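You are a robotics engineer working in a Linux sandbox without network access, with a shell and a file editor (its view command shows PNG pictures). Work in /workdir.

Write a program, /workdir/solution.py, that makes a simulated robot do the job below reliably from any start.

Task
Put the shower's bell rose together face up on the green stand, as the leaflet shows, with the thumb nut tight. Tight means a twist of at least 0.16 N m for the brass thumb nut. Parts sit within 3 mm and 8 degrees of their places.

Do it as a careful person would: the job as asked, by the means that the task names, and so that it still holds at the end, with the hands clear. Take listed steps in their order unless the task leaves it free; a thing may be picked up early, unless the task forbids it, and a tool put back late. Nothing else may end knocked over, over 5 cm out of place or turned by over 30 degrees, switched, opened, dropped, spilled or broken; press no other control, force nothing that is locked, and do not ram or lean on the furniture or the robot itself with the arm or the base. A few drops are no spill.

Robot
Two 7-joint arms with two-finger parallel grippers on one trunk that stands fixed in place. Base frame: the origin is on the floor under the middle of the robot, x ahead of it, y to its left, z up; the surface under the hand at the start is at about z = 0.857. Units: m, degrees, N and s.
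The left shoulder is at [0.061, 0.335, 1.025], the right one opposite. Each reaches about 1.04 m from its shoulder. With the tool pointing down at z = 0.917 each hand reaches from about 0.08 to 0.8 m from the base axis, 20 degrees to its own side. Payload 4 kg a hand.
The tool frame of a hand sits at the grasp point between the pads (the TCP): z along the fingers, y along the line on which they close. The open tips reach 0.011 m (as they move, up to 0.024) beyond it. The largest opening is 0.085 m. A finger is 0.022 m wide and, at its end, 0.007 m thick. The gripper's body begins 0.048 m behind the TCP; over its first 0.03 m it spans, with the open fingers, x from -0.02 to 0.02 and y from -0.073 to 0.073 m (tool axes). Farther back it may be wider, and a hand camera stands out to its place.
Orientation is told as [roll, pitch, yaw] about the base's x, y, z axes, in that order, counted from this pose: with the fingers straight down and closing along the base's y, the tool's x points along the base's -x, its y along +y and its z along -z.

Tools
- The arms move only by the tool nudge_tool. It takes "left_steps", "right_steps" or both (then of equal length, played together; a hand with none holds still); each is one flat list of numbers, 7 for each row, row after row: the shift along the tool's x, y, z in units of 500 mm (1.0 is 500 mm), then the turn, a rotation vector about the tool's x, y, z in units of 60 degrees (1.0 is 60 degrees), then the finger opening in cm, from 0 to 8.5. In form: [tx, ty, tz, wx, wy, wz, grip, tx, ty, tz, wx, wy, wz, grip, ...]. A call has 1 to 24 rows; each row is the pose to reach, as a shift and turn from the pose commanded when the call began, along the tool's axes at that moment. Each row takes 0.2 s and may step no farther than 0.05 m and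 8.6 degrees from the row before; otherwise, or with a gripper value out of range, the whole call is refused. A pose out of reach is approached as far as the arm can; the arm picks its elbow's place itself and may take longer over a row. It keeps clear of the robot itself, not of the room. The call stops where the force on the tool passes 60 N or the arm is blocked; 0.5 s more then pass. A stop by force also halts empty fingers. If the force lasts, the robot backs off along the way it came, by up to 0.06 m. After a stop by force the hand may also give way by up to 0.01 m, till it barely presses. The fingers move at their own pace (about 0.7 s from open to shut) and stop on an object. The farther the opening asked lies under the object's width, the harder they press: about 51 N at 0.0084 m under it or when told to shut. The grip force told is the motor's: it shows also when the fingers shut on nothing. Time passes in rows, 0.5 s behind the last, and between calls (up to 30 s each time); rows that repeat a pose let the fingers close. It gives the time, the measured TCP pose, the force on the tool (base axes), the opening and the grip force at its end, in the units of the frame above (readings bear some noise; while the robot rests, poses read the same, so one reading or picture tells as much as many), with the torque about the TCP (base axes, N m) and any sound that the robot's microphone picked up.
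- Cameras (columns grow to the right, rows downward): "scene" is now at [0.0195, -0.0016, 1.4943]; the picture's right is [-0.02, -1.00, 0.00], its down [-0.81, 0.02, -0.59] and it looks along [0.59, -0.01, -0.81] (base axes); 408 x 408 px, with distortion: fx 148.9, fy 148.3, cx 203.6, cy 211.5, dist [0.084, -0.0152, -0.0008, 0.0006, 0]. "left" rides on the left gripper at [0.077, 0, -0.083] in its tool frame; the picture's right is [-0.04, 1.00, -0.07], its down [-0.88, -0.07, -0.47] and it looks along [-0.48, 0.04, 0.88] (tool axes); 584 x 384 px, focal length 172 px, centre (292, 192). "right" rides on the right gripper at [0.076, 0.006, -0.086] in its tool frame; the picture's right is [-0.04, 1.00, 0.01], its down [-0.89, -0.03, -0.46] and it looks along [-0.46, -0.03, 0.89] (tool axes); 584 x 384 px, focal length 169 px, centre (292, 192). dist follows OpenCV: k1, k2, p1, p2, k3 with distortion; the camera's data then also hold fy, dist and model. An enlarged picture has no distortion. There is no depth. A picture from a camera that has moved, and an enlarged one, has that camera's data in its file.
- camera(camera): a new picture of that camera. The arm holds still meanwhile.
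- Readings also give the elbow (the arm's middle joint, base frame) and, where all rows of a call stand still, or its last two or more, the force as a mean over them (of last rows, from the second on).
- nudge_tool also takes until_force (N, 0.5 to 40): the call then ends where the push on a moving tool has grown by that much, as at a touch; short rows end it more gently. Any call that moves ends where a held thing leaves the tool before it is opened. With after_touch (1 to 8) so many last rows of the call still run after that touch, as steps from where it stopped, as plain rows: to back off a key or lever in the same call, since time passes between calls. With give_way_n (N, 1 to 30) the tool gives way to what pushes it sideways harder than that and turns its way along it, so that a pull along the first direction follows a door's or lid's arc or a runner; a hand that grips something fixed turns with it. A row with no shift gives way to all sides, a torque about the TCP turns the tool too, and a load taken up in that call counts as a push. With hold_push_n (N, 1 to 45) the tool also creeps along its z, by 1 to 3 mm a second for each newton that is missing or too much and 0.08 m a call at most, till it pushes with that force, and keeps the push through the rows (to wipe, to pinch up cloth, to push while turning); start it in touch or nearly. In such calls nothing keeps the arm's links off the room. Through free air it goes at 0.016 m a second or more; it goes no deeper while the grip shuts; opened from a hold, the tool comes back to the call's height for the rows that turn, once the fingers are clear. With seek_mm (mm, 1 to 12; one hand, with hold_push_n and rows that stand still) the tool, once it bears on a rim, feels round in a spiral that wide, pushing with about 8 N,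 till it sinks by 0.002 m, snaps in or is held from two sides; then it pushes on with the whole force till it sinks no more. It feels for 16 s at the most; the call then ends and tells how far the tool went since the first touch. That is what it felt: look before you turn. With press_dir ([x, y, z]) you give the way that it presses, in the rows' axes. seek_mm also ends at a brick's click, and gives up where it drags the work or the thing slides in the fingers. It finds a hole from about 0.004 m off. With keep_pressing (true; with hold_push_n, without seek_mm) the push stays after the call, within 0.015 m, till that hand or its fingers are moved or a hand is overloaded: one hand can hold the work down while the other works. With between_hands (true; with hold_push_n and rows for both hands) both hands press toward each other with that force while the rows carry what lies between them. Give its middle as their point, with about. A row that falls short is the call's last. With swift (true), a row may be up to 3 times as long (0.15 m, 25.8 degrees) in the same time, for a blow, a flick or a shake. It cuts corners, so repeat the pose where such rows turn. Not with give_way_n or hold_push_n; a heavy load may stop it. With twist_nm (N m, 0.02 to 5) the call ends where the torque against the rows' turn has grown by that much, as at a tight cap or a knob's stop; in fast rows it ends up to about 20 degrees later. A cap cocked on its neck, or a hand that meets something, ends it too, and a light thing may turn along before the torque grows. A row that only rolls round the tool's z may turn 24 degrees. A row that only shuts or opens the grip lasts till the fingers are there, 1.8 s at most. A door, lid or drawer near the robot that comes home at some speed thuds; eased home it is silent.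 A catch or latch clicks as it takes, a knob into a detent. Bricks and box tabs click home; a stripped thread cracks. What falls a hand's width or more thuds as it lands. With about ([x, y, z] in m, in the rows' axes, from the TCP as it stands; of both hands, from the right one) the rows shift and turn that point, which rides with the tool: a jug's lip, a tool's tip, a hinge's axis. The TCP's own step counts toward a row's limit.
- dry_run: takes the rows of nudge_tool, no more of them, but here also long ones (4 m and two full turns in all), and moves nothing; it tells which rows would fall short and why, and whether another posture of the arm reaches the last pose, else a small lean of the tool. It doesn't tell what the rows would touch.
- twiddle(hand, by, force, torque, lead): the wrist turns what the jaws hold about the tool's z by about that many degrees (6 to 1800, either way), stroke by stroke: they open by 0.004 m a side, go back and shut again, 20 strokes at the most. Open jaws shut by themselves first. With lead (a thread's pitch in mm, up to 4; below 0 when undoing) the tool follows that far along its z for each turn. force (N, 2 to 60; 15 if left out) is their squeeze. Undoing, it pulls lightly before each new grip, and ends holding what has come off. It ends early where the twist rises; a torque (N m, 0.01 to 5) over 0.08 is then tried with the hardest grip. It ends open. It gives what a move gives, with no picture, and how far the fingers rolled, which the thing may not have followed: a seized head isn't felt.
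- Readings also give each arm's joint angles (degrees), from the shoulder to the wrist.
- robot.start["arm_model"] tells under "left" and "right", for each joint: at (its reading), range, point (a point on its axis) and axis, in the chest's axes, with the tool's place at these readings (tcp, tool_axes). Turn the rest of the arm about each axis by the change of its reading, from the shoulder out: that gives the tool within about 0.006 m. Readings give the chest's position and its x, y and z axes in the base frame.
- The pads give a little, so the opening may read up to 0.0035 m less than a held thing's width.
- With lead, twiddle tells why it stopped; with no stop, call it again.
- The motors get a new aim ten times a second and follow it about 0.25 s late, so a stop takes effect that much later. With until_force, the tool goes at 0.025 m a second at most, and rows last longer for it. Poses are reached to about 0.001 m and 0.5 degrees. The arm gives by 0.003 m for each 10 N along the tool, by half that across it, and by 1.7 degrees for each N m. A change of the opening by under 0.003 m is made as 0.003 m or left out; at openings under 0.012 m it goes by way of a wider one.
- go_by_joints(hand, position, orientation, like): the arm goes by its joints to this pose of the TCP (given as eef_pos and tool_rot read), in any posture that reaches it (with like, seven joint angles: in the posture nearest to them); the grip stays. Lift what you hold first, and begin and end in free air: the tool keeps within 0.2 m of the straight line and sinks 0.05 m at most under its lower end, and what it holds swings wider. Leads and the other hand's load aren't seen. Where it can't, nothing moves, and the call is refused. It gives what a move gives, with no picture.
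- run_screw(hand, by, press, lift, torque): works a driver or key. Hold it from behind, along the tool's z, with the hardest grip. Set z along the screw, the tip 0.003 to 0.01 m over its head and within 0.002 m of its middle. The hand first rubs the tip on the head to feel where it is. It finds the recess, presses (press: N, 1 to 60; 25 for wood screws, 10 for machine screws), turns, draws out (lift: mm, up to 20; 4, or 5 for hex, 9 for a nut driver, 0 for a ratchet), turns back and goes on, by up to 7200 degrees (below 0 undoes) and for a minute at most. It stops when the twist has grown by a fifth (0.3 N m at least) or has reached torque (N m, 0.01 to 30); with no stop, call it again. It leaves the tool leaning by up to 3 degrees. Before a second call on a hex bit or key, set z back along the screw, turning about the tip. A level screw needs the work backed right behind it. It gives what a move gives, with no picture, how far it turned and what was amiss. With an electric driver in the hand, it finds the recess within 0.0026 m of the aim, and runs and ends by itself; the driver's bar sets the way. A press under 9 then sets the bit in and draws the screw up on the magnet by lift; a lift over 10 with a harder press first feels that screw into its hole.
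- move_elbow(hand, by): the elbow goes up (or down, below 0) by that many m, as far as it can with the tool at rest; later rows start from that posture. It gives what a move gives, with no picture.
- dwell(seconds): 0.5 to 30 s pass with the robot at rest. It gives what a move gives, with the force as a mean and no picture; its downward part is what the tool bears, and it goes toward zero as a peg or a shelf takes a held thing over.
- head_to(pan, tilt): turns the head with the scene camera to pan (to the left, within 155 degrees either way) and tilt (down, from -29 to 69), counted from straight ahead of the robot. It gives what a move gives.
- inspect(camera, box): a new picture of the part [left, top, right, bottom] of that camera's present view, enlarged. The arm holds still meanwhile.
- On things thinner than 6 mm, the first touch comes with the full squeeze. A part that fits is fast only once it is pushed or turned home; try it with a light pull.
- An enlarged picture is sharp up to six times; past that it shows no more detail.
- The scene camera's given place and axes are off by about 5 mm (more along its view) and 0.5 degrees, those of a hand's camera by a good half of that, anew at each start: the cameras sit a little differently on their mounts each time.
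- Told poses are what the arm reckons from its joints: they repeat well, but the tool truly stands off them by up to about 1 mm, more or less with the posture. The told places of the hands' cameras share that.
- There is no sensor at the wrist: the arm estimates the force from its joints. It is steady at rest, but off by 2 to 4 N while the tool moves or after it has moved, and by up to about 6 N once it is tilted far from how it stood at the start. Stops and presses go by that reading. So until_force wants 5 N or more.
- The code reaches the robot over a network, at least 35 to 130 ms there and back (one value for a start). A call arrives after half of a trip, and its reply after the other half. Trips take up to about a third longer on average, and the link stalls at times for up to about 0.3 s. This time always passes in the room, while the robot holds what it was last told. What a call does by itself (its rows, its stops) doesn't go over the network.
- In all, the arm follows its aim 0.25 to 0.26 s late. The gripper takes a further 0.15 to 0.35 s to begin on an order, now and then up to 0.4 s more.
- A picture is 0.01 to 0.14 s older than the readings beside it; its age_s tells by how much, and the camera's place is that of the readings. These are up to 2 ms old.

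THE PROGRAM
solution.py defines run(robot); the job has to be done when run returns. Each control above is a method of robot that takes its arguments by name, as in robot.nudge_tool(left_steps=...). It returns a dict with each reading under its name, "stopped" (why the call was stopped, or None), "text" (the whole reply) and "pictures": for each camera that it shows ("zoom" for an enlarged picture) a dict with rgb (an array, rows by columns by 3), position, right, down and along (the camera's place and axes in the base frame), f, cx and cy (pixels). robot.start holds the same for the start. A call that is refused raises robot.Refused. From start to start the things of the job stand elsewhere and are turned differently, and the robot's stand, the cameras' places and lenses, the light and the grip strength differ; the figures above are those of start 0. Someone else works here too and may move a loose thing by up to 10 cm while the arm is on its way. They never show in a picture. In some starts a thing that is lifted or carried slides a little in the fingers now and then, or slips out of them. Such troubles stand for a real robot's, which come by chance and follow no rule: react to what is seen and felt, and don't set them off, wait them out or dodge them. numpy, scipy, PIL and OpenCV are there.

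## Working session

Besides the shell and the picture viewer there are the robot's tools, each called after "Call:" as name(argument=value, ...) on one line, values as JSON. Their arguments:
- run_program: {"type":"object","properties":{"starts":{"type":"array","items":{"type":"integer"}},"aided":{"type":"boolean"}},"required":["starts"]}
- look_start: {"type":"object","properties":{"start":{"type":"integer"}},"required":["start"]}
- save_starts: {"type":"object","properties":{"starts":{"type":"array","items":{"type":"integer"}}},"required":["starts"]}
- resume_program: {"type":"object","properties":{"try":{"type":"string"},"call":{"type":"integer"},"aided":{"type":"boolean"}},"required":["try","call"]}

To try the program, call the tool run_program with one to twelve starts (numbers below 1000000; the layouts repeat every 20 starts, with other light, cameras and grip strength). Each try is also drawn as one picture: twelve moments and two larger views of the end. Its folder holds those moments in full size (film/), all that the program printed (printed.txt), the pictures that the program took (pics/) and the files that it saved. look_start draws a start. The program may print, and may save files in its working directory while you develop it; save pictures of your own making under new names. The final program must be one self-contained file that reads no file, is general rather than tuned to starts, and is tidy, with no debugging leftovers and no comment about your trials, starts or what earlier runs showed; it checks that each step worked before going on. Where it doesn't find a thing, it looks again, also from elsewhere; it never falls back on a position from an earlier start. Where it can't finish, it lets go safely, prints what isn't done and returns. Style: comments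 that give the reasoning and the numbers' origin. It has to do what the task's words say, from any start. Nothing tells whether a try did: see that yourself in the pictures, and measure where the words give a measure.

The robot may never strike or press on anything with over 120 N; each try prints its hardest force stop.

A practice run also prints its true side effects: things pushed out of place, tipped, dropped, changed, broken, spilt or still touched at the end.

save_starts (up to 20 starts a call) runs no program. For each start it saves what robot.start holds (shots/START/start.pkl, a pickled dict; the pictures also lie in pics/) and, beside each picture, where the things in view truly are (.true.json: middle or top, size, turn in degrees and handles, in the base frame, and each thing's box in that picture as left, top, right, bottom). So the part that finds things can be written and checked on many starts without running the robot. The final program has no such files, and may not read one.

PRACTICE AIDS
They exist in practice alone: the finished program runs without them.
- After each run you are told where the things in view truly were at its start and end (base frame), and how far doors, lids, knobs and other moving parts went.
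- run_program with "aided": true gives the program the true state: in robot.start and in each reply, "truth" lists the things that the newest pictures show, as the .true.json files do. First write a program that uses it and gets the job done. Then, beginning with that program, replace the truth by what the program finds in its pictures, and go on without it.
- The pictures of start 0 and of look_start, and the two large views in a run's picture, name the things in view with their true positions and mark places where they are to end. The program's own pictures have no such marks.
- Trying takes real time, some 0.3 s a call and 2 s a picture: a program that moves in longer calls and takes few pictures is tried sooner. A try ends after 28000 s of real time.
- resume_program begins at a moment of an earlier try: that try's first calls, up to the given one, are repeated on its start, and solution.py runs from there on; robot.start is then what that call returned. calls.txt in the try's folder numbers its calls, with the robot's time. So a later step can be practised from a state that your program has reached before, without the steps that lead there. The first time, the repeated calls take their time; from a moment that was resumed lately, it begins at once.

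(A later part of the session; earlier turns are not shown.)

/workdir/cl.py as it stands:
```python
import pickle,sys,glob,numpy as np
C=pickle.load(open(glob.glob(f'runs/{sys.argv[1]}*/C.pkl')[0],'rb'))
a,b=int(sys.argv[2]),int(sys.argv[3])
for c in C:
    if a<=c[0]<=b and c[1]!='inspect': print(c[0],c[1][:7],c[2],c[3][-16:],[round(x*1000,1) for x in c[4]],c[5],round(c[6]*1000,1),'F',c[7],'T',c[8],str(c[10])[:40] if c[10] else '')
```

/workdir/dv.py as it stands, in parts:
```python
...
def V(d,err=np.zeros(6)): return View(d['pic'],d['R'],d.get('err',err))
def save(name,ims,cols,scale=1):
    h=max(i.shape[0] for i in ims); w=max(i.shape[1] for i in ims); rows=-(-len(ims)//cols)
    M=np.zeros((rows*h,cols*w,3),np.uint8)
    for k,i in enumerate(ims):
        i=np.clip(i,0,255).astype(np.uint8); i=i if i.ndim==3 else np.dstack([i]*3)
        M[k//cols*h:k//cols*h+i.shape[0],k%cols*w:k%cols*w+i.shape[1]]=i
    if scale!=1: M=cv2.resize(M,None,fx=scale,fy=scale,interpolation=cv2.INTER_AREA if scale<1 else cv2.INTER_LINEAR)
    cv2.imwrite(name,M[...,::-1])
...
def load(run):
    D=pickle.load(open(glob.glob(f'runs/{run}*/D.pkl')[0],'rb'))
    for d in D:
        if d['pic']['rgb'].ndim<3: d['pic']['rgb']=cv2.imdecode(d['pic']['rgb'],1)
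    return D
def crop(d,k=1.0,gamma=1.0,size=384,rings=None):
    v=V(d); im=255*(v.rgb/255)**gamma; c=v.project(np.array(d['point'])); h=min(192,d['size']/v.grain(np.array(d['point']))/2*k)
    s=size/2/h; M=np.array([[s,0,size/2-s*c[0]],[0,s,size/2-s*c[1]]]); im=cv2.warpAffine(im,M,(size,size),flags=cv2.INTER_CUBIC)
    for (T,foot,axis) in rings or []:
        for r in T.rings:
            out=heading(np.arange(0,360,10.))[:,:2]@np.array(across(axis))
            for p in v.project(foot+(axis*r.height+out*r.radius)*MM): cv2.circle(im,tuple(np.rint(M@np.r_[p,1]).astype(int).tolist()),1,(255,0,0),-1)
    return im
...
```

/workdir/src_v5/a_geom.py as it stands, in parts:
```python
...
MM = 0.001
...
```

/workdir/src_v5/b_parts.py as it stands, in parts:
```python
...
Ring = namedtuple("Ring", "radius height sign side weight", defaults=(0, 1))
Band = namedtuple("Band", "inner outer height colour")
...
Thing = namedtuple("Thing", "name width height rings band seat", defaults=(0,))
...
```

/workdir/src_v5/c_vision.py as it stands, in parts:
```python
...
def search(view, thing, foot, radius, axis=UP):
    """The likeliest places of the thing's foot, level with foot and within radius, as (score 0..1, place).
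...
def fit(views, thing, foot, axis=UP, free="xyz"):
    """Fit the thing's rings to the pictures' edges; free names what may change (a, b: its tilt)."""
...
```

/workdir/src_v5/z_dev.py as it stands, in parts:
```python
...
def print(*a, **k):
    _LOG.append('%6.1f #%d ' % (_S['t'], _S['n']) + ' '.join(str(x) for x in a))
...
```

```bash
cd /workdir; grep -v 'search\|rec ' runs/038*/log.txt | cut -c1-220 | tail -40; python3 cl.py 038 44 102 | cut -c1-200
```

```text
  17.8 #6 >> /calibrate joints [ 41.  16.   8.  62.  -2. 103. 126.]
  17.8 #6 >> /calibrate/find:stand joints [ 41.  16.   8.  62.  -2. 103. 126.]
  27.3 #16 << find stand Pose([ 371.1 -241.2  881.9] ax[0. 0.] q1.00) gap 85.1  
  45.7 #31 << fit_camera  [Pose([ 369.2 -238.4  882.2] ax[0. 0.] q1.00),[ 3.  -1.1  0.   2.9 -3.   4.8]]   
  63.1 #42 << calibrate  None gap 84.7  
  63.1 #42 base [ 0.3692 -0.2384  0.8752] bearing -61.82953167540646
  81.4 #49 The leaflet yaw -180 room 58
  98.1 #56 The leaflet yaw -210 room 60
 114.8 #63 The leaflet yaw -235 room 60
 131.5 #70 The leaflet yaw -262 room 60
 136.9 #74 >> /hold_stand joints [ 42.   7.  30. 114.  -4.  61. -53.]
 153.9 #80 << hold_stand  None gap 36.3  
 153.9 #80 helper [-0.0241  0.0451  0.0197]
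 160.0 #82 The helper yaw -160 room 50
 175.1 #90 >> /hold_stand joints [ 44.   7.  31. 114.  -4.  60. -93.]
 195.7 #99 << hold_stand  None gap 36.3  
 195.7 #99 helper [-0.0238  0.0451  0.0197]
 201.8 #101 The helper yaw -200 room 50
 222.1 #110 >> /hold_stand joints [ 28.   6.  13. 114.  -2.  60. 124.]
 241.4 #119 << hold_stand  None gap 36.3  
 241.4 #119 helper [-0.0246  0.0451  0.0198]
 247.8 #121 The helper yaw 20 room 50
 262.4 #129 >> /hold_stand joints [ 27.   6.  12. 114.  -2.  60. 104.]
 281.1 #137 << hold_stand  None gap 36.3  
 281.1 #137 helper [-0.0243  0.0449  0.0196]
 287.3 #139 The helper yaw 0 room 51
 301.8 #147 >> /hold_stand joints [ 27.   6.  12. 114.  -1.  60.  84.]
 320.7 #155 << hold_stand  None gap 36.3  
 320.7 #155 helper [-0.0242  0.0453  0.0198]
 326.9 #157 The helper yaw -20 room 51
 339.0 #162 Done: all seven parts were seen in their seats, and the thumb nut is tight.
44 nudge_t 67.6  [368.4, -198.3, 977.2] [0.2, 0.1, -179.7] 36.3 F [-0.5, -0.3, -0.1] T [0.07, 0.05, 0.04] 
45 nudge_t 72.6  [368.2, -241.9, 977.5] [0.2, 0.1, -179.7] 36.3 F [0.5, 0.9, -0.9] T [-0.17, 0.14, -0.15] 
46 nudge_t 77.6  [368.5, -286.6, 977.4] [0.2, 0.1, -179.7] 36.3 F [-0.3, -0.1, -1.7] T [0.0, 0.05, 0.01] 
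47 nudge_t 79.6  [368.0, -295.6, 978.0] [0.1, 0.2, 179.9] 36.3 F [-0.3, 0.2, -0.5] T [0.02, 0.07, -0.05] stopped in row 6 (right hand): the force
48 nudge_t 80.6  [368.2, -296.7, 976.8] [0.1, 0.1, 179.9] 36.3 F [-1.1, 3.0, -0.4] T [-0.09, 0.1, -0.1] 
49 nudge_t 81.4  [368.2, -296.9, 976.8] [0.1, 0.1, 179.9] 36.3 F [-1.2, 2.9, -0.3] T [-0.1, 0.08, -0.09] 
50 nudge_t 82.8  [369.2, -197.9, 976.1] [0.2, 0.2, 179.9] 36.3 F [-0.3, 0.4, -0.1] T [-0.12, 0.03, -0.08] 
51 nudge_t 83.6  [369.0, -198.3, 994.2] [-0.1, -0.1, 179.8] 36.3 F [-0.5, -0.2, -0.8] T [-0.02, -0.06, 0.03] 
52 nudge_t 85.3  [369.2, -198.2, 994.0] [-0.1, -0.2, 150.0] 36.3 F [-0.4, -1.2, 0.3] T [0.15, -0.06, 0.04] 
53 nudge_t 86.3  [369.8, -198.3, 977.0] [-0.1, -0.2, 150.0] 36.3 F [-0.1, 0.3, -1.2] T [-0.13, 0.02, 0.04] 
54 nudge_t 91.3  [369.6, -242.1, 976.3] [-0.2, -0.2, 150.0] 36.3 F [-0.7, 1.5, -0.3] T [-0.19, -0.06, -0.01] 
55 nudge_t 96.3  [370.4, -285.7, 976.3] [0.3, 0.0, 150.4] 36.3 F [-0.2, 4.8, 0.2] T [-0.62, -0.04, 0.29] 
56 nudge_t 98.1  [370.2, -298.1, 976.5] [0.3, -0.1, 150.3] 36.3 F [1.3, 3.4, -0.2] T [-0.47, 0.21, 0.14] 
57 nudge_t 99.5  [369.5, -197.7, 976.2] [-0.1, -0.2, 150.0] 36.3 F [-0.9, 0.4, -2.0] T [-0.17, -0.1, 0.03] 
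58 nudge_t 100.3  [369.0, -198.3, 994.3] [-0.2, -0.2, 150.0] 36.3 F [-1.3, -0.1, -1.6] T [0.03, -0.15, -0.08] 
59 nudge_t 102.1  [369.4, -198.7, 994.2] [-0.2, -0.1, 125.2] 36.3 F [0.3, 0.1, -1.3] T [-0.1, 0.07, -0.06] 
60 nudge_t 103.0  [369.5, -198.1, 976.9] [-0.1, -0.2, 125.1] 36.3 F [-1.5, 0.4, 0.2] T [-0.05, -0.24, -0.02] 
61 nudge_t 108.0  [369.8, -242.7, 976.5] [-0.1, -0.2, 125.1] 36.3 F [-1.2, 1.5, 0.0] T [-0.2, -0.22, 0.01] 
62 nudge_t 113.0  [369.2, -285.5, 977.0] [0.1, 0.5, 125.4] 36.3 F [-3.3, 4.5, 3.0] T [-0.69, -0.61, 0.13] 
63 nudge_t 114.8  [369.5, -298.4, 976.5] [-0.1, 0.2, 125.1] 36.3 F [-0.7, 1.7, -0.2] T [-0.24, -0.08, 0.03] 
64 nudge_t 116.2  [368.8, -197.9, 976.5] [0.0, -0.1, 125.2] 36.3 F [-0.1, -0.4, -1.2] T [-0.03, -0.15, 0.04] 
65 nudge_t 117.0  [369.6, -198.0, 994.2] [-0.1, -0.2, 125.1] 36.3 F [-0.7, 1.1, -0.2] T [-0.18, -0.07, -0.05] 
66 nudge_t 118.8  [369.5, -198.3, 994.7] [-0.1, -0.2, 98.4] 36.3 F [-0.8, 0.7, -1.7] T [-0.19, -0.07, 0.03] 
67 nudge_t 119.8  [369.4, -197.7, 976.2] [0.1, -0.1, 97.9] 36.3 F [-1.4, 0.1, -0.8] T [-0.05, -0.16, 0.09] 
68 nudge_t 124.7  [370.1, -242.5, 976.0] [0.1, -0.1, 97.9] 36.3 F [-0.6, 0.9, -2.5] T [-0.13, -0.05, -0.02] 
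69 nudge_t 129.7  [370.0, -286.0, 976.5] [0.1, -0.1, 97.9] 36.3 F [-0.5, 0.3, -0.4] T [-0.04, -0.07, -0.02] 
70 nudge_t 131.5  [369.5, -298.4, 976.3] [0.1, -0.1, 97.9] 36.3 F [-0.2, 1.1, -1.0] T [-0.16, 0.06, -0.03] 
71 nudge_t 132.9  [369.6, -198.1, 976.6] [0.1, 0.0, 97.9] 36.3 F [0.1, 0.2, -1.2] T [0.01, -0.07, 0.0] 
72 nudge_t 133.7  [369.3, -198.2, 994.1] [0.0, -0.1, 98.0] 36.3 F [-1.5, 0.9, -0.5] T [-0.26, -0.22, -0.04] 
73 nudge_t 135.9  [369.6, -208.1, 994.1] [0.1, -0.2, 138.3] 36.3 F [-0.3, 0.7, -0.7] T [-0.03, 0.03, -0.04] 
74 nudge_t 136.9  [369.8, -238.8, 976.7] [0.1, -0.2, 138.2] 36.3 F [-1.2, 0.3, -1.1] T [-0.05, -0.14, 0.04] 
75 nudge_t 141.8 /hold_stand [369.9, -238.4, 976.8] [0.2, -0.1, 138.2] 36.3 F [-1.4, 0.8, -2.3] T [-0.06, -0.23, -0.06] 
76 nudge_t 143.7 /hold_stand [369.8, -238.4, 976.7] [0.2, -0.2, 138.2] 36.3 F [-1.3, 1.2, -2.3] T [-0.14, -0.26, -0.02] 
77 nudge_t 145.0 /hold_stand [369.8, -238.5, 976.8] [0.2, -0.2, 138.2] 36.3 F [-1.4, 0.6, -2.1] T [-0.09, -0.26, -0.03] 
78 nudge_t 148.8 /hold_stand [369.8, -238.4, 976.8] [0.2, -0.2, 138.2] 36.3 F [-1.2, 0.6, -2.1] T [-0.1, -0.24, -0.04] stopped in row 15 (left hand): the force
79 nudge_t 150.7 /hold_stand [369.8, -238.4, 976.8] [0.2, -0.2, 138.2] 36.3 F [-1.3, 0.6, -2.2] T [-0.11, -0.27, -0.04] stopped in row 5 (left hand): the force 
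80 nudge_t 153.9 /hold_stand [369.5, -238.1, 976.9] [0.2, -0.1, 138.2] 36.3 F [-1.3, 0.4, -2.1] T [-0.07, -0.26, -0.04] 
81 nudge_t 158.8  [348.5, -199.5, 977.4] [0.2, -0.1, 138.3] 36.3 F [-0.6, 0.0, -2.0] T [-0.01, -0.11, 0.03] 
82 nudge_t 160.0  [345.8, -194.0, 977.1] [0.2, -0.1, 138.3] 36.3 F [-1.0, 0.4, -1.0] T [-0.08, -0.08, -0.06] 
83 nudge_t 161.2  [369.0, -238.1, 976.6] [0.2, -0.2, 138.2] 36.3 F [-1.0, 0.3, -0.9] T [-0.12, -0.06, -0.06] 
84 nudge_t 162.4  [369.7, -239.0, 976.7] [0.1, -0.2, 138.2] 36.3 F [-0.7, 1.9, -1.0] T [-0.35, -0.04, -0.01] 
85 nudge_t 164.4  [369.8, -239.0, 976.7] [0.1, -0.2, 138.2] 36.3 F [-0.5, 2.0, -0.7] T [-0.38, 0.02, -0.05] 
86 nudge_t 169.4  [369.7, -238.9, 976.7] [0.1, -0.2, 138.2] 36.3 F [-0.8, 1.6, -1.1] T [-0.33, -0.01, -0.02] 
87 nudge_t 171.4  [369.7, -238.9, 976.7] [0.1, -0.2, 138.2] 36.3 F [-0.5, 1.3, -1.1] T [-0.3, 0.02, -0.01] 
88 nudge_t 172.2  [369.7, -238.5, 994.7] [0.1, -0.1, 138.3] 36.3 F [-0.7, -0.2, -0.6] T [0.05, -0.12, -0.09] 
89 nudge_t 174.2  [370.0, -208.2, 994.2] [0.1, 0.0, 98.3] 36.3 F [0.3, 1.2, 0.2] T [-0.15, 0.06, -0.02] 
90 nudge_t 175.1  [369.3, -238.3, 976.5] [0.1, -0.1, 98.4] 36.3 F [-0.8, 0.4, -1.4] T [-0.05, -0.04, -0.01] 
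91 nudge_t 180.5 /hold_stand [369.3, -238.3, 976.5] [0.1, 0.0, 98.4] 36.3 F [-0.4, 0.0, -0.3] T [0.01, -0.05, 0.03] 
92 nudge_t 182.3 /hold_stand [369.3, -238.3, 976.4] [0.1, 0.0, 98.4] 36.3 F [1.0, 0.6, -0.1] T [-0.13, 0.13, 0.05] 
93 nudge_t 183.5 /hold_stand [369.2, -238.2, 976.6] [0.0, 0.0, 98.4] 36.3 F [1.0, 0.4, -0.6] T [-0.08, 0.12, 0.03] 
94 nudge_t 185.2 /hold_stand [369.3, -238.3, 976.5] [0.1, 0.0, 98.4] 36.3 F [1.0, 0.1, -1.0] T [-0.03, 0.12, 0.03] 
95 nudge_t 186.2 /hold_stand [369.3, -238.3, 976.5] [0.1, 0.0, 98.4] 36.3 F [1.1, 0.2, -0.9] T [-0.05, 0.14, 0.03] 
96 nudge_t 187.2 /hold_stand [369.3, -238.3, 976.5] [0.1, 0.0, 98.4] 36.3 F [1.0, 0.4, -0.7] T [-0.08, 0.13, 0.03] 
97 nudge_t 190.7 /hold_stand [369.3, -238.3, 976.5] [0.1, 0.0, 98.4] 36.3 F [1.1, 0.6, -0.7] T [-0.12, 0.14, 0.03] stopped in row 15 (left hand): the force
98 nudge_t 192.5 /hold_stand [369.3, -238.3, 976.5] [0.1, 0.0, 98.4] 36.3 F [1.1, 0.2, -0.7] T [-0.05, 0.13, 0.04] stopped in row 5 (left hand): the force 
99 nudge_t 195.7 /hold_stand [369.0, -238.0, 976.7] [0.0, 0.0, 98.4] 36.3 F [1.0, 0.2, -0.7] T [-0.06, 0.12, 0.02] 
100 nudge_t 200.6  [348.0, -199.2, 977.0] [0.0, 0.0, 98.4] 36.3 F [-0.1, 0.6, -1.1] T [-0.18, 0.0, 0.05] 
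101 nudge_t 201.8  [345.1, -194.2, 976.9] [0.0, 0.0, 98.4] 36.3 F [-0.8, 0.7, -0.8] T [-0.13, -0.05, -0.04] 
102 nudge_t 203.0  [369.0, -238.6, 977.3] [0.0, -0.1, 98.4] 36.3 F [-0.6, 0.9, 0.3] T [-0.2, -0.04, -0.05] 
```

View /workdir/runs/038_start56/film.png

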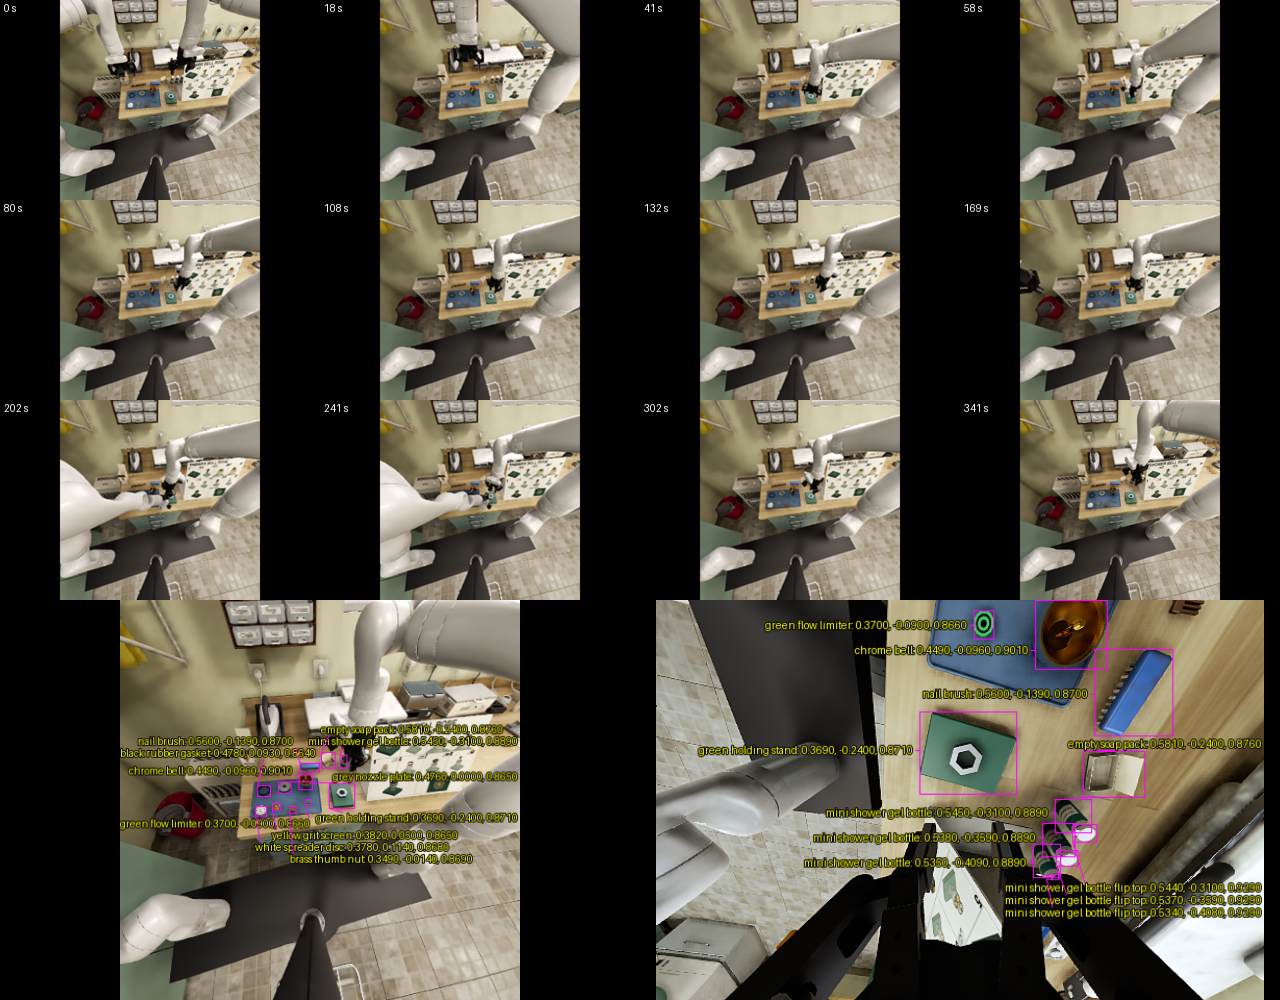

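```bash
cd /workdir; grep -h '<< measure_held' runs/03[0-4]*/log.txt runs/02[6-9]*/log.txt | python3 -c "
import sys,re,numpy as np
a=[]
for l in sys.stdin:
    m=re.search(r'ax\[\s*(\S+)\s+(\S+?)\s*\]',l); a.append((np.hypot(float(m[1]),float(m[2])),l.split('measure_held')[1][:14],m[1],m[2]))
a.sort(reverse=True); print(len(a)); print([ (round(x[0]),x[1].strip(),x[2],x[3]) for x in a[:60:3]])
"; grep -n 'MESS\| The ' runs/037*/log.txt | cut -c1-140
```

```text
354
[(22, 'spreader disc', '21.8', '-4.'), (17, 'gasket True g', '-12.6', '10.8'), (12, 'spreader disc', '11.9', '-0.'), (7, 'gasket False', '-2.3', '6.5'), (4, 'gasket False', '0.9', '3.9'), (3, 'gasket False', '3.4', '-0.7'), (3, 'bell False ga', '3.4', '0.4'), (1, 'thumb nut Tru', '-0.7', '0.3'), (1, 'spreader disc', '-0.6', '-0.3'), (1, 'spreader disc', '-0.6', '-0.3'), (1, 'flow limiter', '0.2', '0.6'), (0, 'thumb nut Tru', '0.2', '0.4'), (0, 'gasket True g', '-0.3', '0.3'), (0, 'flow limiter', '-0.3', '0.3'), (0, 'thumb nut Fal', '0.4', '0.1'), (0, 'grit screen T', '0.4', '0.1'), (0, 'grit screen F', '0.4', '0.1'), (0, 'thumb nut Tru', '0.3', '0.2'), (0, 'spreader disc', '0.3', '0.2'), (0, 'nozzle plate', '-0.2', '0.3')]
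runs/037_start61/log.txt:78: 193.9 #121 MESS flip flow limiter
runs/037_start61/log.txt:175: 530.2 #295 MESS flip grit screen
runs/037_start61/log.txt:249: 731.5 #403 MESS flip spreader disc
runs/037_start61/log.txt:361: 966.7 #538 MESS flip nozzle plate
runs/037_start61/log.txt:432:1141.4 #633 MESS failed the fingers did not close on it
runs/037_start61/log.txt:454:1200.9 #668 The thumb nut: the fingers did not close on it.
runs/037_start61/log.txt:467:1222.4 #681 The thumb nut: the fingers did not close on it.
runs/037_start61/log.txt:480:1245.6 #694 The thumb nut: the fingers did not close on it.
runs/037_start61/log.txt:493:1269.5 #707 The thumb nut: the fingers did not close on it.
runs/037_start61/log.txt:506:1292.7 #721 The thumb nut: the fingers did not close on it.
runs/037_start61/log.txt:519:1308.0 #730 The thumb nut: it is no longer where it was.
runs/037_start61/log.txt:532:1324.0 #739 The thumb nut: it is no longer where it was.
runs/037_start61/log.txt:545:1340.6 #748 The thumb nut: it is no longer where it was.
runs/037_start63/log.txt:81: 242.9 #158 MESS flip flow limiter
runs/037_start63/log.txt:93: 291.5 #182 The flow limiter: something is in the fingers' way.
runs/037_start64/log.txt:78: 198.7 #125 MESS flip flow limiter
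runs/037_start64/log.txt:176: 533.2 #298 MESS flip grit screen
runs/037_start64/log.txt:248: 738.1 #401 MESS flip spreader disc
runs/037_start64/log.txt:350: 982.4 #538 MESS flip nozzle plate
runs/037_start64/log.txt:420:1180.3 #641 MESS edge thumb nut
runs/037_start64/log.txt:459:1384.5 #746 The thumb nut: it slipped out of the fingers.
runs/037_start64/log.txt:472:1409.2 #760 The thumb nut: the fingers did not close on it.
runs/037_start64/log.txt:631:1526.5 #873 The thumb nut: it does not go into its place.
runs/037_start64/log.txt:722:1773.8 #977 The thumb nut: it slipped out of the fingers.
runs/037_start64/log.txt:733:1798.9 #991 The thumb nut: it slipped out of the fingers.
runs/037_start65/log.txt:99: 244.2 #152 MESS flip flow limiter
runs/037_start65/log.txt:203: 618.0 #344 MESS flip grit screen
runs/037_start65/log.txt:223: 677.4 #374 The grit screen: the fingers did not close on it.
```

```bash
cd /workdir; sed -n 420,456p runs/037_start61/log.txt | cut -c1-200; echo; sed -n 203,235p runs/037_start65/log.txt | cut -c1-220; cat cl2.py
```

```text
1097.1 #610 << find thumb nut Pose([262.   75.2 872. ] ax[-0.5 -0.6] q1.00) gap 85.1  
1097.1 #610 >> /turn_face_up:nut joints [ 26.  36. -65.  86.  33.  80.  -3.]
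1097.1 #610 >> /turn_face_up:nut/pick:nut joints [ 26.  36. -65.  86.  33.  80.  -3.]
1097.1 #610 >> /turn_face_up:nut/pick:nut/choose_grasp:nut joints [ 26.  36. -65.  86.  33.  80.  -3.]
1097.1 #611 << choose_grasp thumb nut [-135,[ 0. -0.  0.]] gap 85.1  
1103.0 #614       search v154 thumb nut r 5 [(0.87, '[262.   74.9 872. ]'), (0.49, '[261.1  75.8 872. ]')]
1103.0 #614       rec v154 nut Pose([261.7  74.6 871.3] ax[-0.  -0.3] q0.94) TRUE [262, 74] z[871, 887] yaw-16 tilt0
1110.3 #618 >> /turn_face_up:nut/pick:nut/measure_held:nut joints [ 32.  36. -50.  94.  29.  64. -45.]
1110.3 #619       search v155 thumb nut r 10 [(0.76, '[261.6  74.8 895.7]'), (0.32, '[259.5  76.9 895.7]')]
1110.3 #619       rec v155 nut Pose([261.5  74.9 895.7] ax[ 0.1 -0.3] q0.88) TRUE [262, 75] z[896, 911] yaw-16 tilt0
1110.3 #619 << measure_held thumb nut True gap 24.1 Pose([ 0.5 -0.2 30.2] ax[-0.2  0. ] q0.84) z-1.00 
1110.3 #619 << pick thumb nut None gap 24.1  
1141.4 #633 MESS failed the fingers did not close on it
1149.7 #636 >> /let_go:nut joints [ -42.   72. -110.  112.    9.   18.   54.]
1155.6 #640 !! nudge_tool  ['right hand out of reach, approached as far as the arm can: row 5 (row 5: joint 4 at its end (1 is at the shoulder); short by 0.017 m and 5.0 degrees)'] [0.328, 0.0447, 1.1
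1157.5 #641 !! nudge_tool  ['right hand out of reach, approached as far as the arm can: row 6 (row 6: joint 4 at its end (1 is at the shoulder); short by 0.003 m and 0.0 degrees)'] [0.3306, 0.0454, 1.
1159.7 #642 !! nudge_tool  ['right hand out of reach, approached as far as the arm can: row 8 (row 8: joint 4 at its end (1 is at the shoulder); short by 0.004 m and 0.0 degrees)'] [0.3327, 0.046, 1.1
1165.5 #645 << let_go thumb nut None gap 29.1  
1165.5 #645 >> /find:nut joints [-30.  59. -85. 145.  30. -47.  44.]
1173.2 #650       rec v157 nut None TRUE [354, 123] z[871, 887] yaw-58 tilt180 
1177.8 #652       search v158 thumb nut r 140 [(0.66, '[353.  121.7 868.7]'), (0.19, '[361.6  12.4 868.7]')]
1177.8 #652       search v158 thumb nut r 140 [(0.89, '[345.3 119.1 885.7]'), (0.2, '[322.1 -44.8 885.7]')]
1177.8 #652       search v158 thumb nut r 140 [(0.24, '[311.1 108.5 960.2]'), (0.24, '[318.7  46.4 960.2]')]
1177.8 #653       rec v159 nut Pose([343.6 119.1 888.8] ax[0.4 0.8] q0.83) TRUE [354, 123] z[871, 887] yaw-58 tilt180 
1180.4 #655       rec v160 nut Pose([353.  124.6 888.8] ax[ 0.6 -2.6] q0.89) TRUE [354, 123] z[871, 887] yaw-58 tilt180 
1183.6 #659       rec v162 nut Pose([354.1 131.3 888.7] ax[-0.1  0.6] q0.52) TRUE [354, 123] z[871, 887] yaw-58 tilt180 
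1183.6 #659 << find thumb nut Pose([354.1 131.3 888.7] ax[-0.1  0.6] q0.52) gap 85.1  
1183.6 #659 >> /pick:nut joints [ 31.  44. -56.  66.  36.  87.   9.]
1183.6 #659 >> /pick:nut/choose_grasp:nut joints [ 31.  44. -56.  66.  36.  87.   9.]
1183.6 #660 << choose_grasp thumb nut [-90,[0. 0. 0.]] gap 85.1  
1192.4 #663       search v164 thumb nut r 5 [(0.62, '[354.1 134.9 888.7]'), (0.31, '[354.7 136.1 888.7]')]
1192.4 #663       search v164 thumb nut r 5 [(0.66, '[354.1 132.8 884.7]'), (0.42, '[354.1 136.1 884.7]')]
1192.4 #663       search v164 thumb nut r 5 [(0.32, '[354.4 136.1 892.7]'), (0.2, '[352.9 136.1 892.7]')]
1192.4 #663       rec v164 nut Pose([354.  132.1 883.8] ax[ 0.3 -0. ] q0.69) TRUE [354, 123] z[871, 887] yaw-58 tilt180
1200.9 #668 The thumb nut: the fingers did not close on it.
1200.9 #668 >> /let_go:nut joints [ 32.  50. -54.  74.  39.  75.   5.]
1202.5 #669 << let_go thumb nut None gap 31.9  

 618.0 #344 MESS flip grit screen
 618.0 #344 >> /find:screen joints [-8.  4. -8. 78.  0. 98. 90.]
 618.0 #344 >> /find:screen/overview joints [-8.  4. -8. 78.  0. 98. 90.]
 621.1 #346 << overview  v100 gap 85.3  
 621.1 #346       newcomers ['[ 374.1 -399.5  879.5]', '[ 411.6 -393.5  879.5]', '[ 269.1 -227.   879.5]', '[ 435.6 -357.5  879.5]', '[ 389.1 -366.5  879.5]', '[ 251.1 -516.5  879.5]']
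 627.6 #351       rec v102 screen Pose([ 265.7 -227.5  883.6] ax[-0.6 -1.6] q1.00) z-1.00 TRUE [266, -228] z[875, 884] yaw120 tilt180 
 627.6 #351 << find grit screen Pose([ 265.7 -227.5  883.6] ax[-0.6 -1.6] q1.00) z-1.00 gap 85.3  
 627.6 #351 >> /turn_face_up:screen joints [  0.  -8. -22. 120.  -4.  67.  70.]
 627.6 #351 >> /turn_face_up:screen/pick:screen joints [  0.  -8. -22. 120.  -4.  67.  70.]
 627.6 #351 >> /turn_face_up:screen/pick:screen/choose_grasp:screen joints [  0.  -8. -22. 120.  -4.  67.  70.]
 627.6 #352 << choose_grasp grit screen [-90,[0. 0. 0.]] gap 85.3  
 637.7 #355       search v104 grit screen r 5 [(0.91, '[ 266.  -227.4  874.2]'), (0.6, '[ 264.9 -226.7  874.2]')]
 637.7 #355       rec v104 screen Pose([ 265.9 -227.   875. ] ax[-0.  -0.1] q1.00) TRUE [266, -228] z[875, 884] yaw120 tilt180
 647.0 #361 >> /turn_face_up:screen/pick:screen/measure_held:screen joints [  2.   0. -24. 132.   0.  48.  64.]
 647.0 #362       search v105 grit screen r 10 [(0.73, '[ 265.9 -227.3  900.5]'), (0.35, '[ 268.1 -228.4  900.5]')]
 647.0 #362       search v105 grit screen r 10 [(0.68, '[ 265.9 -230.3  896.5]'), (0.4, '[ 268.1 -231.4  896.5]')]
 647.0 #362       search v105 grit screen r 10 [(0.6, '[ 265.1 -224.6  904.5]'), (0.39, '[ 267.7 -224.6  904.5]')]
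 647.0 #362       rec v105 screen Pose([ 265.9 -227.3  900.2] ax[-0.1 -0.4] q0.85) TRUE [266, -228] z[900, 909] yaw120 tilt180
 647.0 #362 << measure_held grit screen False gap 28.8 Pose([-0.2 -0.3 25.9] ax[ 0.  -0.2] q0.85) z-1.00 
 647.0 #362 << pick grit screen None gap 28.8  
 677.4 #374 The grit screen: the fingers did not close on it.
 685.9 #377 >> /let_go:screen joints [-38.  26. -56. 112. -82.  65. 128.]
 691.8 #381 !! nudge_tool  ['right hand out of reach, approached as far as the arm can: row 6 (row 6: joint 4 at its end (1 is at the shoulder); short by 0.014 m and 7.0 degrees)'] [0.3323, -0.0397, 1.1624]
 693.3 #382 !! nudge_tool  ['right hand out of reach, approached as far as the arm can: row 4 (row 4: joint 4 at its end (1 is at the shoulder); short by 0.004 m and 0.0 degrees)'] [0.3334, -0.0395, 1.1582]
 694.7 #383 !! nudge_tool  ['right hand out of reach, approached as far as the arm can: row 4 (row 4: joint 4 at its end (1 is at the shoulder); short by 0.004 m and 0.0 degrees)'] [0.3349, -0.0394, 1.1547]
 696.2 #384 !! nudge_tool  ['right hand out of reach, approached as far as the arm can: row 4 (row 4: joint 4 at its end (1 is at the shoulder); short by 0.004 m and 0.0 degrees)'] [0.337, -0.039, 1.1502]
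 700.2 #386 << let_go grit screen None gap 34.8  
 700.2 #386 >> /find:screen joints [-78. -26. -53. 143. -97.  98. 152.]
 706.3 #391       rec v107 screen None TRUE [132, -70] z[735, 774] yaw-155 tilt90 
 714.1 #393       search v108 grit screen r 140 [(0.11, '[284.6  -4.5 871.8]'), (0.08, '[276.3 -20.3 871.8]')]
 714.1 #393       search v108 grit screen r 140 [(0.09, '[282.8  -7.2 888.8]'), (0.07, '[293.2 -19.7 888.8]')]
 714.1 #393       search v108 grit screen r 140 [(0.09, '[279.3 -16.8 929.3]'), (0.06, '[209.9 -52.9 929.3]')]
 714.1 #394       rec v109 screen None TRUE [132, -70] z[735, 774] yaw-155 tilt90 
import pickle,sys,glob,numpy as np
C=pickle.load(open(glob.glob(f'runs/{sys.argv[1]}*/C.pkl')[0],'rb'))
f=lambda a,k=1:None if a is None else [int(round(x*k)) for x in a]
for c in C:
    if sys.argv[2] in c[3] and c[1]!='inspect': print(c[0],c[3].split('/')[-1][:8],'R',f(c[4],1000),round(c[6]*1000),'F',f(c[7]),f(c[9]),'L',f(c[11],1000),'F',f(c[12]),f(c[13]),(c[10] or '')[:25])
```

```bash
cd /workdir; python3 cl2.py 037_start65 turn_face_up:screen | awk '$1>=362 && $1<=375'; python3 cl2.py 037_start61 turn_face_up:nut | awk '$1>=620'; grep -n 'tilt90\|tilt180' runs/037_start64/log.txt | grep nut | cut -c1-170| head -24; python3 -c "
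from dv import *
D=load('037_start61'); E=load('037_start64')
ims=[crop(D[i],size=300) for i in (153,154,160,161,162,164)]
k=[i for i,d in enumerate(E) if any(t['name'].endswith('nut') and t['tilt']==90 for t in d['truth'])]
print(k)
save('pics/m.png',ims,6)
"
```

```text
363 turn_fac R [266, -227, 1059] 29 F [1, 0, -1] [2, -11, -20, 113, -4, 78, 70] L [358, 402, 1188] F [0, 1, 0] [8, -1, 22, 81, 0, 100, 134] 
364 turn_fac R [266, -227, 1139] 29 F [0, -1, -1] [-1, -12, -20, 99, -4, 93, 71] L [358, 402, 1188] F [0, 1, 0] [8, -1, 22, 81, 0, 100, 134] 
365 turn_fac R [420, 1, 1138] 29 F [0, -1, 0] [26, 28, -33, 57, 15, 99, 37] L [358, 402, 1188] F [0, 1, 0] [8, -1, 22, 81, 0, 100, 134] 
366 turn_fac R [420, 0, 1229] 29 F [1, 1, 1] [-38, 26, -56, 112, -82, 65, 128] L [358, 402, 1188] F [0, 2, 0] [8, -1, 22, 81, 0, 100, 134] 
367 turn_fac R [420, 0, 1229] 29 F [1, 0, 0] [-38, 26, -56, 112, -82, 65, 128] L [409, 193, 1220] F [0, 2, -1] [1, 14, 33, 101, -68, 113, 56] 
368 turn_fac R [420, 0, 1229] 29 F [1, 0, 0] [-38, 26, -56, 112, -82, 65, 128] L [420, 146, 1227] F [-2, 1, -1] [-8, 19, 15, 110, -80, 110, 41] 
369 turn_fac R [420, 0, 1229] 29 F [1, 0, 0] [-38, 26, -56, 112, -82, 65, 128] L [419, 71, 1227] F [-1, 0, 0] [0, 17, 10, 113, -86, 100, 40] 
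370 turn_fac R [420, 0, 1229] 29 F [1, 0, 0] [-38, 26, -56, 112, -82, 65, 128] L [420, 69, 1228] F [-1, 1, -1] [0, 17, 10, 113, -86, 99, 40] 
371 turn_fac R [420, 0, 1229] 29 F [1, 0, 0] [-38, 26, -56, 112, -82, 65, 128] L [420, 47, 1229] F [0, 1, 0] [3, 16, 9, 113, -88, 96, 39] 
372 turn_fac R [420, 0, 1229] 29 F [1, 0, 0] [-38, 26, -56, 112, -82, 65, 128] L [420, 44, 1229] F [-1, 0, -1] [3, 16, 9, 113, -89, 96, 39] 
373 turn_fac R [421, -1, 1228] 29 F [1, -3, 1] [-38, 26, -56, 112, -82, 65, 128] L [420, 45, 1229] F [-1, 3, 0] [3, 16, 9, 113, -88, 96, 39] 
374 turn_fac R [420, 0, 1229] 29 F [1, 0, 1] [-38, 26, -56, 112, -82, 65, 128] L [419, 43, 1229] F [-1, 0, 0] [3, 16, 9, 114, -89, 96, 39] 
620 turn_fac R [262, 75, 1056] 24 F [0, 1, 0] [30, 29, -54, 79, 23, 84, -39] L [360, 401, 1190] F [1, 0, 0] [8, -1, 21, 81, 1, 100, 133] 
621 turn_fac R [262, 75, 1135] 24 F [0, -1, 0] [33, 28, -55, 65, 22, 98, -37] L [360, 401, 1190] F [1, 0, 0] [8, -1, 21, 81, 1, 100, 133] 
622 turn_fac R [420, 0, 1136] 24 F [-1, -1, 1] [14, 36, -64, 57, 33, 103, 25] L [360, 401, 1190] F [1, 0, 0] [8, -1, 21, 81, 1, 100, 133] 
623 turn_fac R [420, 0, 1226] 24 F [-3, -3, 2] [-42, 72, -110, 112, 9, 18, 54] L [360, 401, 1190] F [2, 0, 1] [8, -1, 21, 81, 1, 100, 133] 
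624 turn_fac R [420, 0, 1225] 24 F [-3, -2, 2] [-42, 71, -110, 112, 9, 18, 54] L [410, 194, 1219] F [0, 0, -1] [1, 14, 32, 101, -67, 112, 56] 
625 turn_fac R [420, 0, 1225] 24 F [-2, -2, 2] [-42, 71, -110, 112, 9, 18, 54] L [421, 147, 1226] F [2, 0, 0] [-6, 19, 17, 110, -80, 111, 41] 
626 turn_fac R [420, 0, 1225] 24 F [-2, -2, 2] [-42, 71, -110, 112, 9, 18, 54] L [421, 72, 1226] F [1, 1, 0] [2, 17, 13, 113, -86, 100, 40] 
627 turn_fac R [420, 0, 1225] 24 F [-2, -2, 2] [-42, 71, -110, 112, 9, 18, 54] L [421, 72, 1226] F [1, 1, -1] [2, 17, 13, 113, -86, 100, 40] 
628 turn_fac R [420, 0, 1226] 24 F [-2, -2, 2] [-42, 71, -110, 112, 9, 18, 54] L [420, 71, 1226] F [2, 1, -1] [2, 17, 12, 113, -86, 100, 40] 
629 turn_fac R [420, 0, 1226] 24 F [-2, -2, 2] [-42, 71, -110, 112, 9, 18, 54] L [420, 71, 1226] F [0, 1, 0] [2, 17, 12, 113, -86, 100, 40] 
630 turn_fac R [420, 0, 1226] 24 F [-2, -2, 2] [-42, 71, -110, 112, 9, 18, 54] L [420, 50, 1226] F [0, 1, 0] [4, 17, 11, 114, -88, 97, 40] 
631 turn_fac R [420, 0, 1225] 24 F [-2, -2, 2] [-42, 71, -110, 112, 9, 18, 54] L [420, 47, 1226] F [0, 2, 0] [4, 16, 11, 114, -88, 97, 40] 
632 turn_fac R [420, -1, 1226] 24 F [-2, -4, 2] [-43, 72, -110, 112, 9, 18, 54] L [420, 48, 1226] F [0, 3, -1] [4, 16, 11, 114, -88, 97, 40] 
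633 turn_fac R [420, 0, 1226] 24 F [-3, -2, 2] [-42, 71, -110, 112, 9, 18, 54] L [420, 47, 1226] F [1, 0, -1] [4, 16, 11, 114, -88, 97, 40] 
425:1189.9 #648       rec v154 nut None TRUE [323, 164] z[868, 893] yaw26 tilt90 
427:1208.4 #658       side [155, 156, 157, 158, 159] nut None TRUE [323, 164] z[868, 893] yaw26 tilt90
429:1218.8 #663       rec v161 nut None TRUE [323, 164] z[868, 893] yaw26 tilt90 
431:1237.2 #673       side [162, 163, 164, 165, 166] nut None TRUE [323, 164] z[868, 893] yaw26 tilt90
433:1246.8 #678       rec v168 nut None TRUE [323, 164] z[868, 893] yaw26 tilt90 
435:1267.6 #688       side [169, 170, 171, 172, 173] nut None TRUE [323, 164] z[868, 893] yaw26 tilt90
437:1277.2 #693       rec v175 nut None TRUE [323, 164] z[868, 893] yaw26 tilt90 
439:1298.9 #703       side [176, 177, 178, 179, 180] nut None TRUE [323, 164] z[868, 893] yaw26 tilt90
441:1308.2 #708       rec v182 nut None TRUE [323, 164] z[868, 893] yaw26 tilt90 
443:1328.7 #718       side [183, 184, 185, 186, 187] nut None TRUE [323, 164] z[868, 893] yaw26 tilt90
445:1338.2 #723       rec v189 nut None TRUE [323, 164] z[868, 893] yaw26 tilt90 
447:1358.9 #733       side [190, 191, 192, 193, 194] nut None TRUE [323, 164] z[868, 893] yaw26 tilt90
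449:1368.1 #738       rec v196 nut Pose([326.6 159.1 873.1] ax[-8.8 26.7] q0.48) TRUE [323, 164] z[868, 893] yaw26 tilt90 
457:1377.6 #742       rec v198 nut Pose([323.9 157.9 880.5] ax[-4.4 42.1] q0.54) z0.67 TRUE [323, 164] z[868, 893] yaw26 tilt90
463:1389.5 #751       rec v200 nut Pose([304.5 163.8 876.2] ax[29.6  8.8] q0.48) TRUE [311, 163] z[866, 895] yaw14 tilt90 
471:1400.2 #755       rec v202 nut Pose([314.2 160.3 877.8] ax[ 6.7 24.8] q0.53) TRUE [311, 163] z[866, 895] yaw14 tilt90
476:1415.3 #765       rec v204 nut Pose([309.6 152.3 879.8] ax[ 2.6 41.8] q0.48) z0.68 TRUE [312, 161] z[865, 896] yaw15 tilt90 
484:1424.3 #769       rec v206 nut Pose([309.1 151.3 873.9] ax[ 6.6 39.3] q0.57) TRUE [312, 161] z[865, 896] yaw15 tilt90
637:1545.7 #886       rec v230 nut Pose([375.9  58.  871.8] ax[-3.9 -7. ] q0.49) TRUE [372, 54] z[865, 895] yaw11 tilt90 
645:1555.1 #890       rec v232 nut Pose([374.1  56.5 868.2] ax[ 3.2 -7.5] q0.59) TRUE [372, 54] z[865, 895] yaw11 tilt90
650:1565.4 #898       rec v233 nut Pose([370.   52.5 892.5] ax[-3. -4.] q0.53) TRUE [371, 54] z[891, 920] yaw15 tilt90
698:1695.5 #942       rec v240 nut None TRUE [263, -2119] z[-1, 29] yaw79 tilt90 
701:1701.5 #946       rec v242 nut Pose([ 481.3 -186.1  950.2] ax[-13.1  -9.6] q0.48) TRUE [263, -2119] z[-1, 29] yaw79 tilt90 
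709:1743.4 #958       rec v244 nut None TRUE [263, -2119] z[-1, 29] yaw79 tilt90 
[152, 153, 154, 155, 156, 157, 158, 159, 160, 161, 162, 163, 164, 165, 166, 167, 168, 169, 170, 171, 172, 173, 174, 175, 176, 177, 178, 179, 180, 181, 182, 183, 184, 185, 186, 187, 188, 189, 190, 191, 192, 193, 194, 195, 196, 197, 198, 199, 200, 201, 202, 203, 204, 205, 206, 229, 230, 231, 232, 233, 239, 240, 241, 242, 243, 244, 245, 246, 247, 248, 249, 250, 251, 252, 253, 254, 255]
```

View /workdir/pics/m.png

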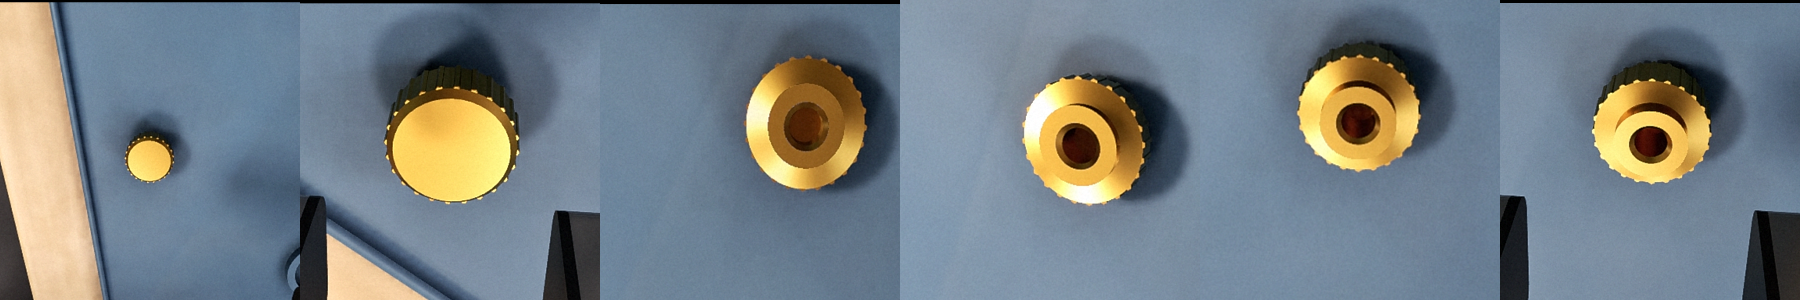

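```bash
cd /workdir; sed -n '371,376p' runs/037_start65/calls.txt | cut -c1-400; ls runs/037_start65; python3 cl2.py 037_start65 turn_face_up:screen | awk '$1>=330 && $1<=340'; cat > t11.py <<'EOF'
from dv import *
D=load('037_start61')
vs=[V(D[i]) for i in (161,162,164)]
foot=np.array([0.354,0.123,0.871])
def best(r,h,sign,side=0):
    out=[]
    for rr in np.arange(r-0.8,r+0.81,0.1):
        T=Thing('n',24,15.6,[Ring(rr,h,sign,side)],Band(4,6,15.6,brass))
        p=fit(vs,T,foot); out.append((round(p.quality,2),round(rr,2),((p.foot-foot)/MM).round(1).tolist()))
    print(r,h,sign,sorted(out,reverse=True)[:4])
best(7,15.6,0); best(3.9,15.6,0); best(3.9,15.6,1); best(3,14.6,1); best(11.6,9,0); best(11.6,10,0)
EOF
python3 t11.py
```

```text
371 671.8 s nudge_tool
372 673.3 s nudge_tool
373 675.5 s nudge_tool
374 677.4 s nudge_tool
375 679.2 s nudge_tool
376 684.2 s nudge_tool
C.pkl
D.pkl
calls.txt
film
film.png
log.txt
pics
printed.txt
solution.py
330 turn_fac R [420, -1, 1230] 30 F [1, 0, 1] [-9, 17, -15, 113, -90, 83, 130] L [420, 68, 1229] F [-2, 1, -1] [2, 16, 12, 113, -86, 100, 40] 
331 turn_fac R [420, -1, 1230] 30 F [1, 0, 1] [-9, 17, -15, 113, -90, 83, 130] L [419, 47, 1229] F [0, 1, -1] [5, 16, 11, 113, -88, 97, 40] 
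332 turn_fac R [420, -1, 1230] 30 F [1, 0, 1] [-9, 17, -15, 113, -90, 83, 130] L [419, 43, 1229] F [-1, 0, -1] [5, 16, 11, 113, -89, 96, 39] 
333 turn_fac R [420, -1, 1230] 30 F [1, 0, 1] [-9, 17, -15, 113, -90, 83, 130] L [419, 43, 1229] F [0, 0, -1] [5, 16, 11, 113, -89, 96, 39] 
334 turn_fac R [420, -1, 1230] 44 F [1, 0, 1] [-9, 17, -15, 113, -90, 83, 130] L [419, 43, 1229] F [0, 0, -2] [5, 16, 11, 113, -89, 96, 39] 
335 turn_fac R [420, -80, 1229] 44 F [1, 0, 0] [-18, 18, -11, 112, -83, 94, 129] L [419, 43, 1229] F [0, 0, -2] [5, 16, 11, 113, -89, 96, 39] 
336 turn_fac R [402, -330, 1178] 44 F [0, 0, 1] [-8, 4, -8, 78, 0, 98, 90] L [419, 43, 1229] F [-1, 0, -2] [5, 16, 11, 113, -89, 96, 39] 
337 turn_fac R [402, -330, 1178] 44 F [1, 0, 0] [-8, 4, -8, 78, 0, 98, 90] L [271, -214, 1180] F [0, 1, 1] [68, 45, -3, 13, 1, 118, -69] 
338 turn_fac R [402, -330, 1178] 44 F [1, 0, 0] [-8, 4, -8, 78, 0, 98, 90] L [265, -226, 932] F [0, 0, -1] [67, 41, -4, 68, 2, 67, -70] 
339 turn_fac R [402, -330, 1178] 44 F [1, 0, 0] [-8, 4, -8, 78, 0, 98, 90] L [265, -226, 904] F [-1, 0, 0] [67, 43, -4, 70, 2, 63, -70] stopped in row 18 (left h
340 turn_fac R [402, -330, 1178] 44 F [1, 0, 0] [-8, 4, -8, 78, 0, 98, 90] L [265, -226, 904] F [-1, 0, 0] [67, 43, -4, 70, 2, 63, -70] stopped in row 4 (left ha
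7 15.6 0 [(0.87, np.float64(7.5), [-0.2, 0.1, 1.0]), (0.79, np.float64(7.6), [-0.3, 0.1, 0.8]), (0.7, np.float64(7.4), [-0.2, 0.2, 1.2]), (0.56, np.float64(7.7), [-0.3, -0.1, 0.3])]
3.9 15.6 0 [(0.96, np.float64(4.3), [-0.3, 0.1, 1.1]), (0.86, np.float64(4.4), [-0.2, 0.1, 1.0]), (0.74, np.float64(4.2), [-0.2, 0.2, 1.4]), (0.58, np.float64(3.5), [-0.2, 0.9, 1.1])]
3.9 15.6 1 [(0.96, np.float64(4.3), [-0.3, 0.1, 1.1]), (0.85, np.float64(4.4), [-0.2, 0.1, 1.0]), (0.74, np.float64(4.2), [-0.2, 0.2, 1.3]), (0.59, np.float64(3.5), [-0.1, 0.9, 1.0])]
3 14.6 1 [(0.61, np.float64(3.5), [-0.2, 1.0, 2.1]), (0.57, np.float64(3.7), [-0.0, 0.5, 1.0]), (0.56, np.float64(3.6), [-0.1, 0.7, 1.4]), (0.53, np.float64(3.4), [-0.2, 1.1, 2.4])]
11.6 9 0 [(0.68, np.float64(11.9), [-0.3, 0.1, 2.5]), (0.66, np.float64(11.8), [-0.3, 0.2, 2.8]), (0.64, np.float64(12.0), [-0.3, 0.0, 2.3]), (0.54, np.float64(12.1), [-0.3, -0.2, 1.8])]
11.6 10 0 [(0.68, np.float64(11.9), [-0.3, 0.1, 1.5]), (0.66, np.float64(11.8), [-0.3, 0.2, 1.8]), (0.64, np.float64(12.0), [-0.3, 0.0, 1.3]), (0.54, np.float64(12.1), [-0.3, -0.2, 0.8])]
```

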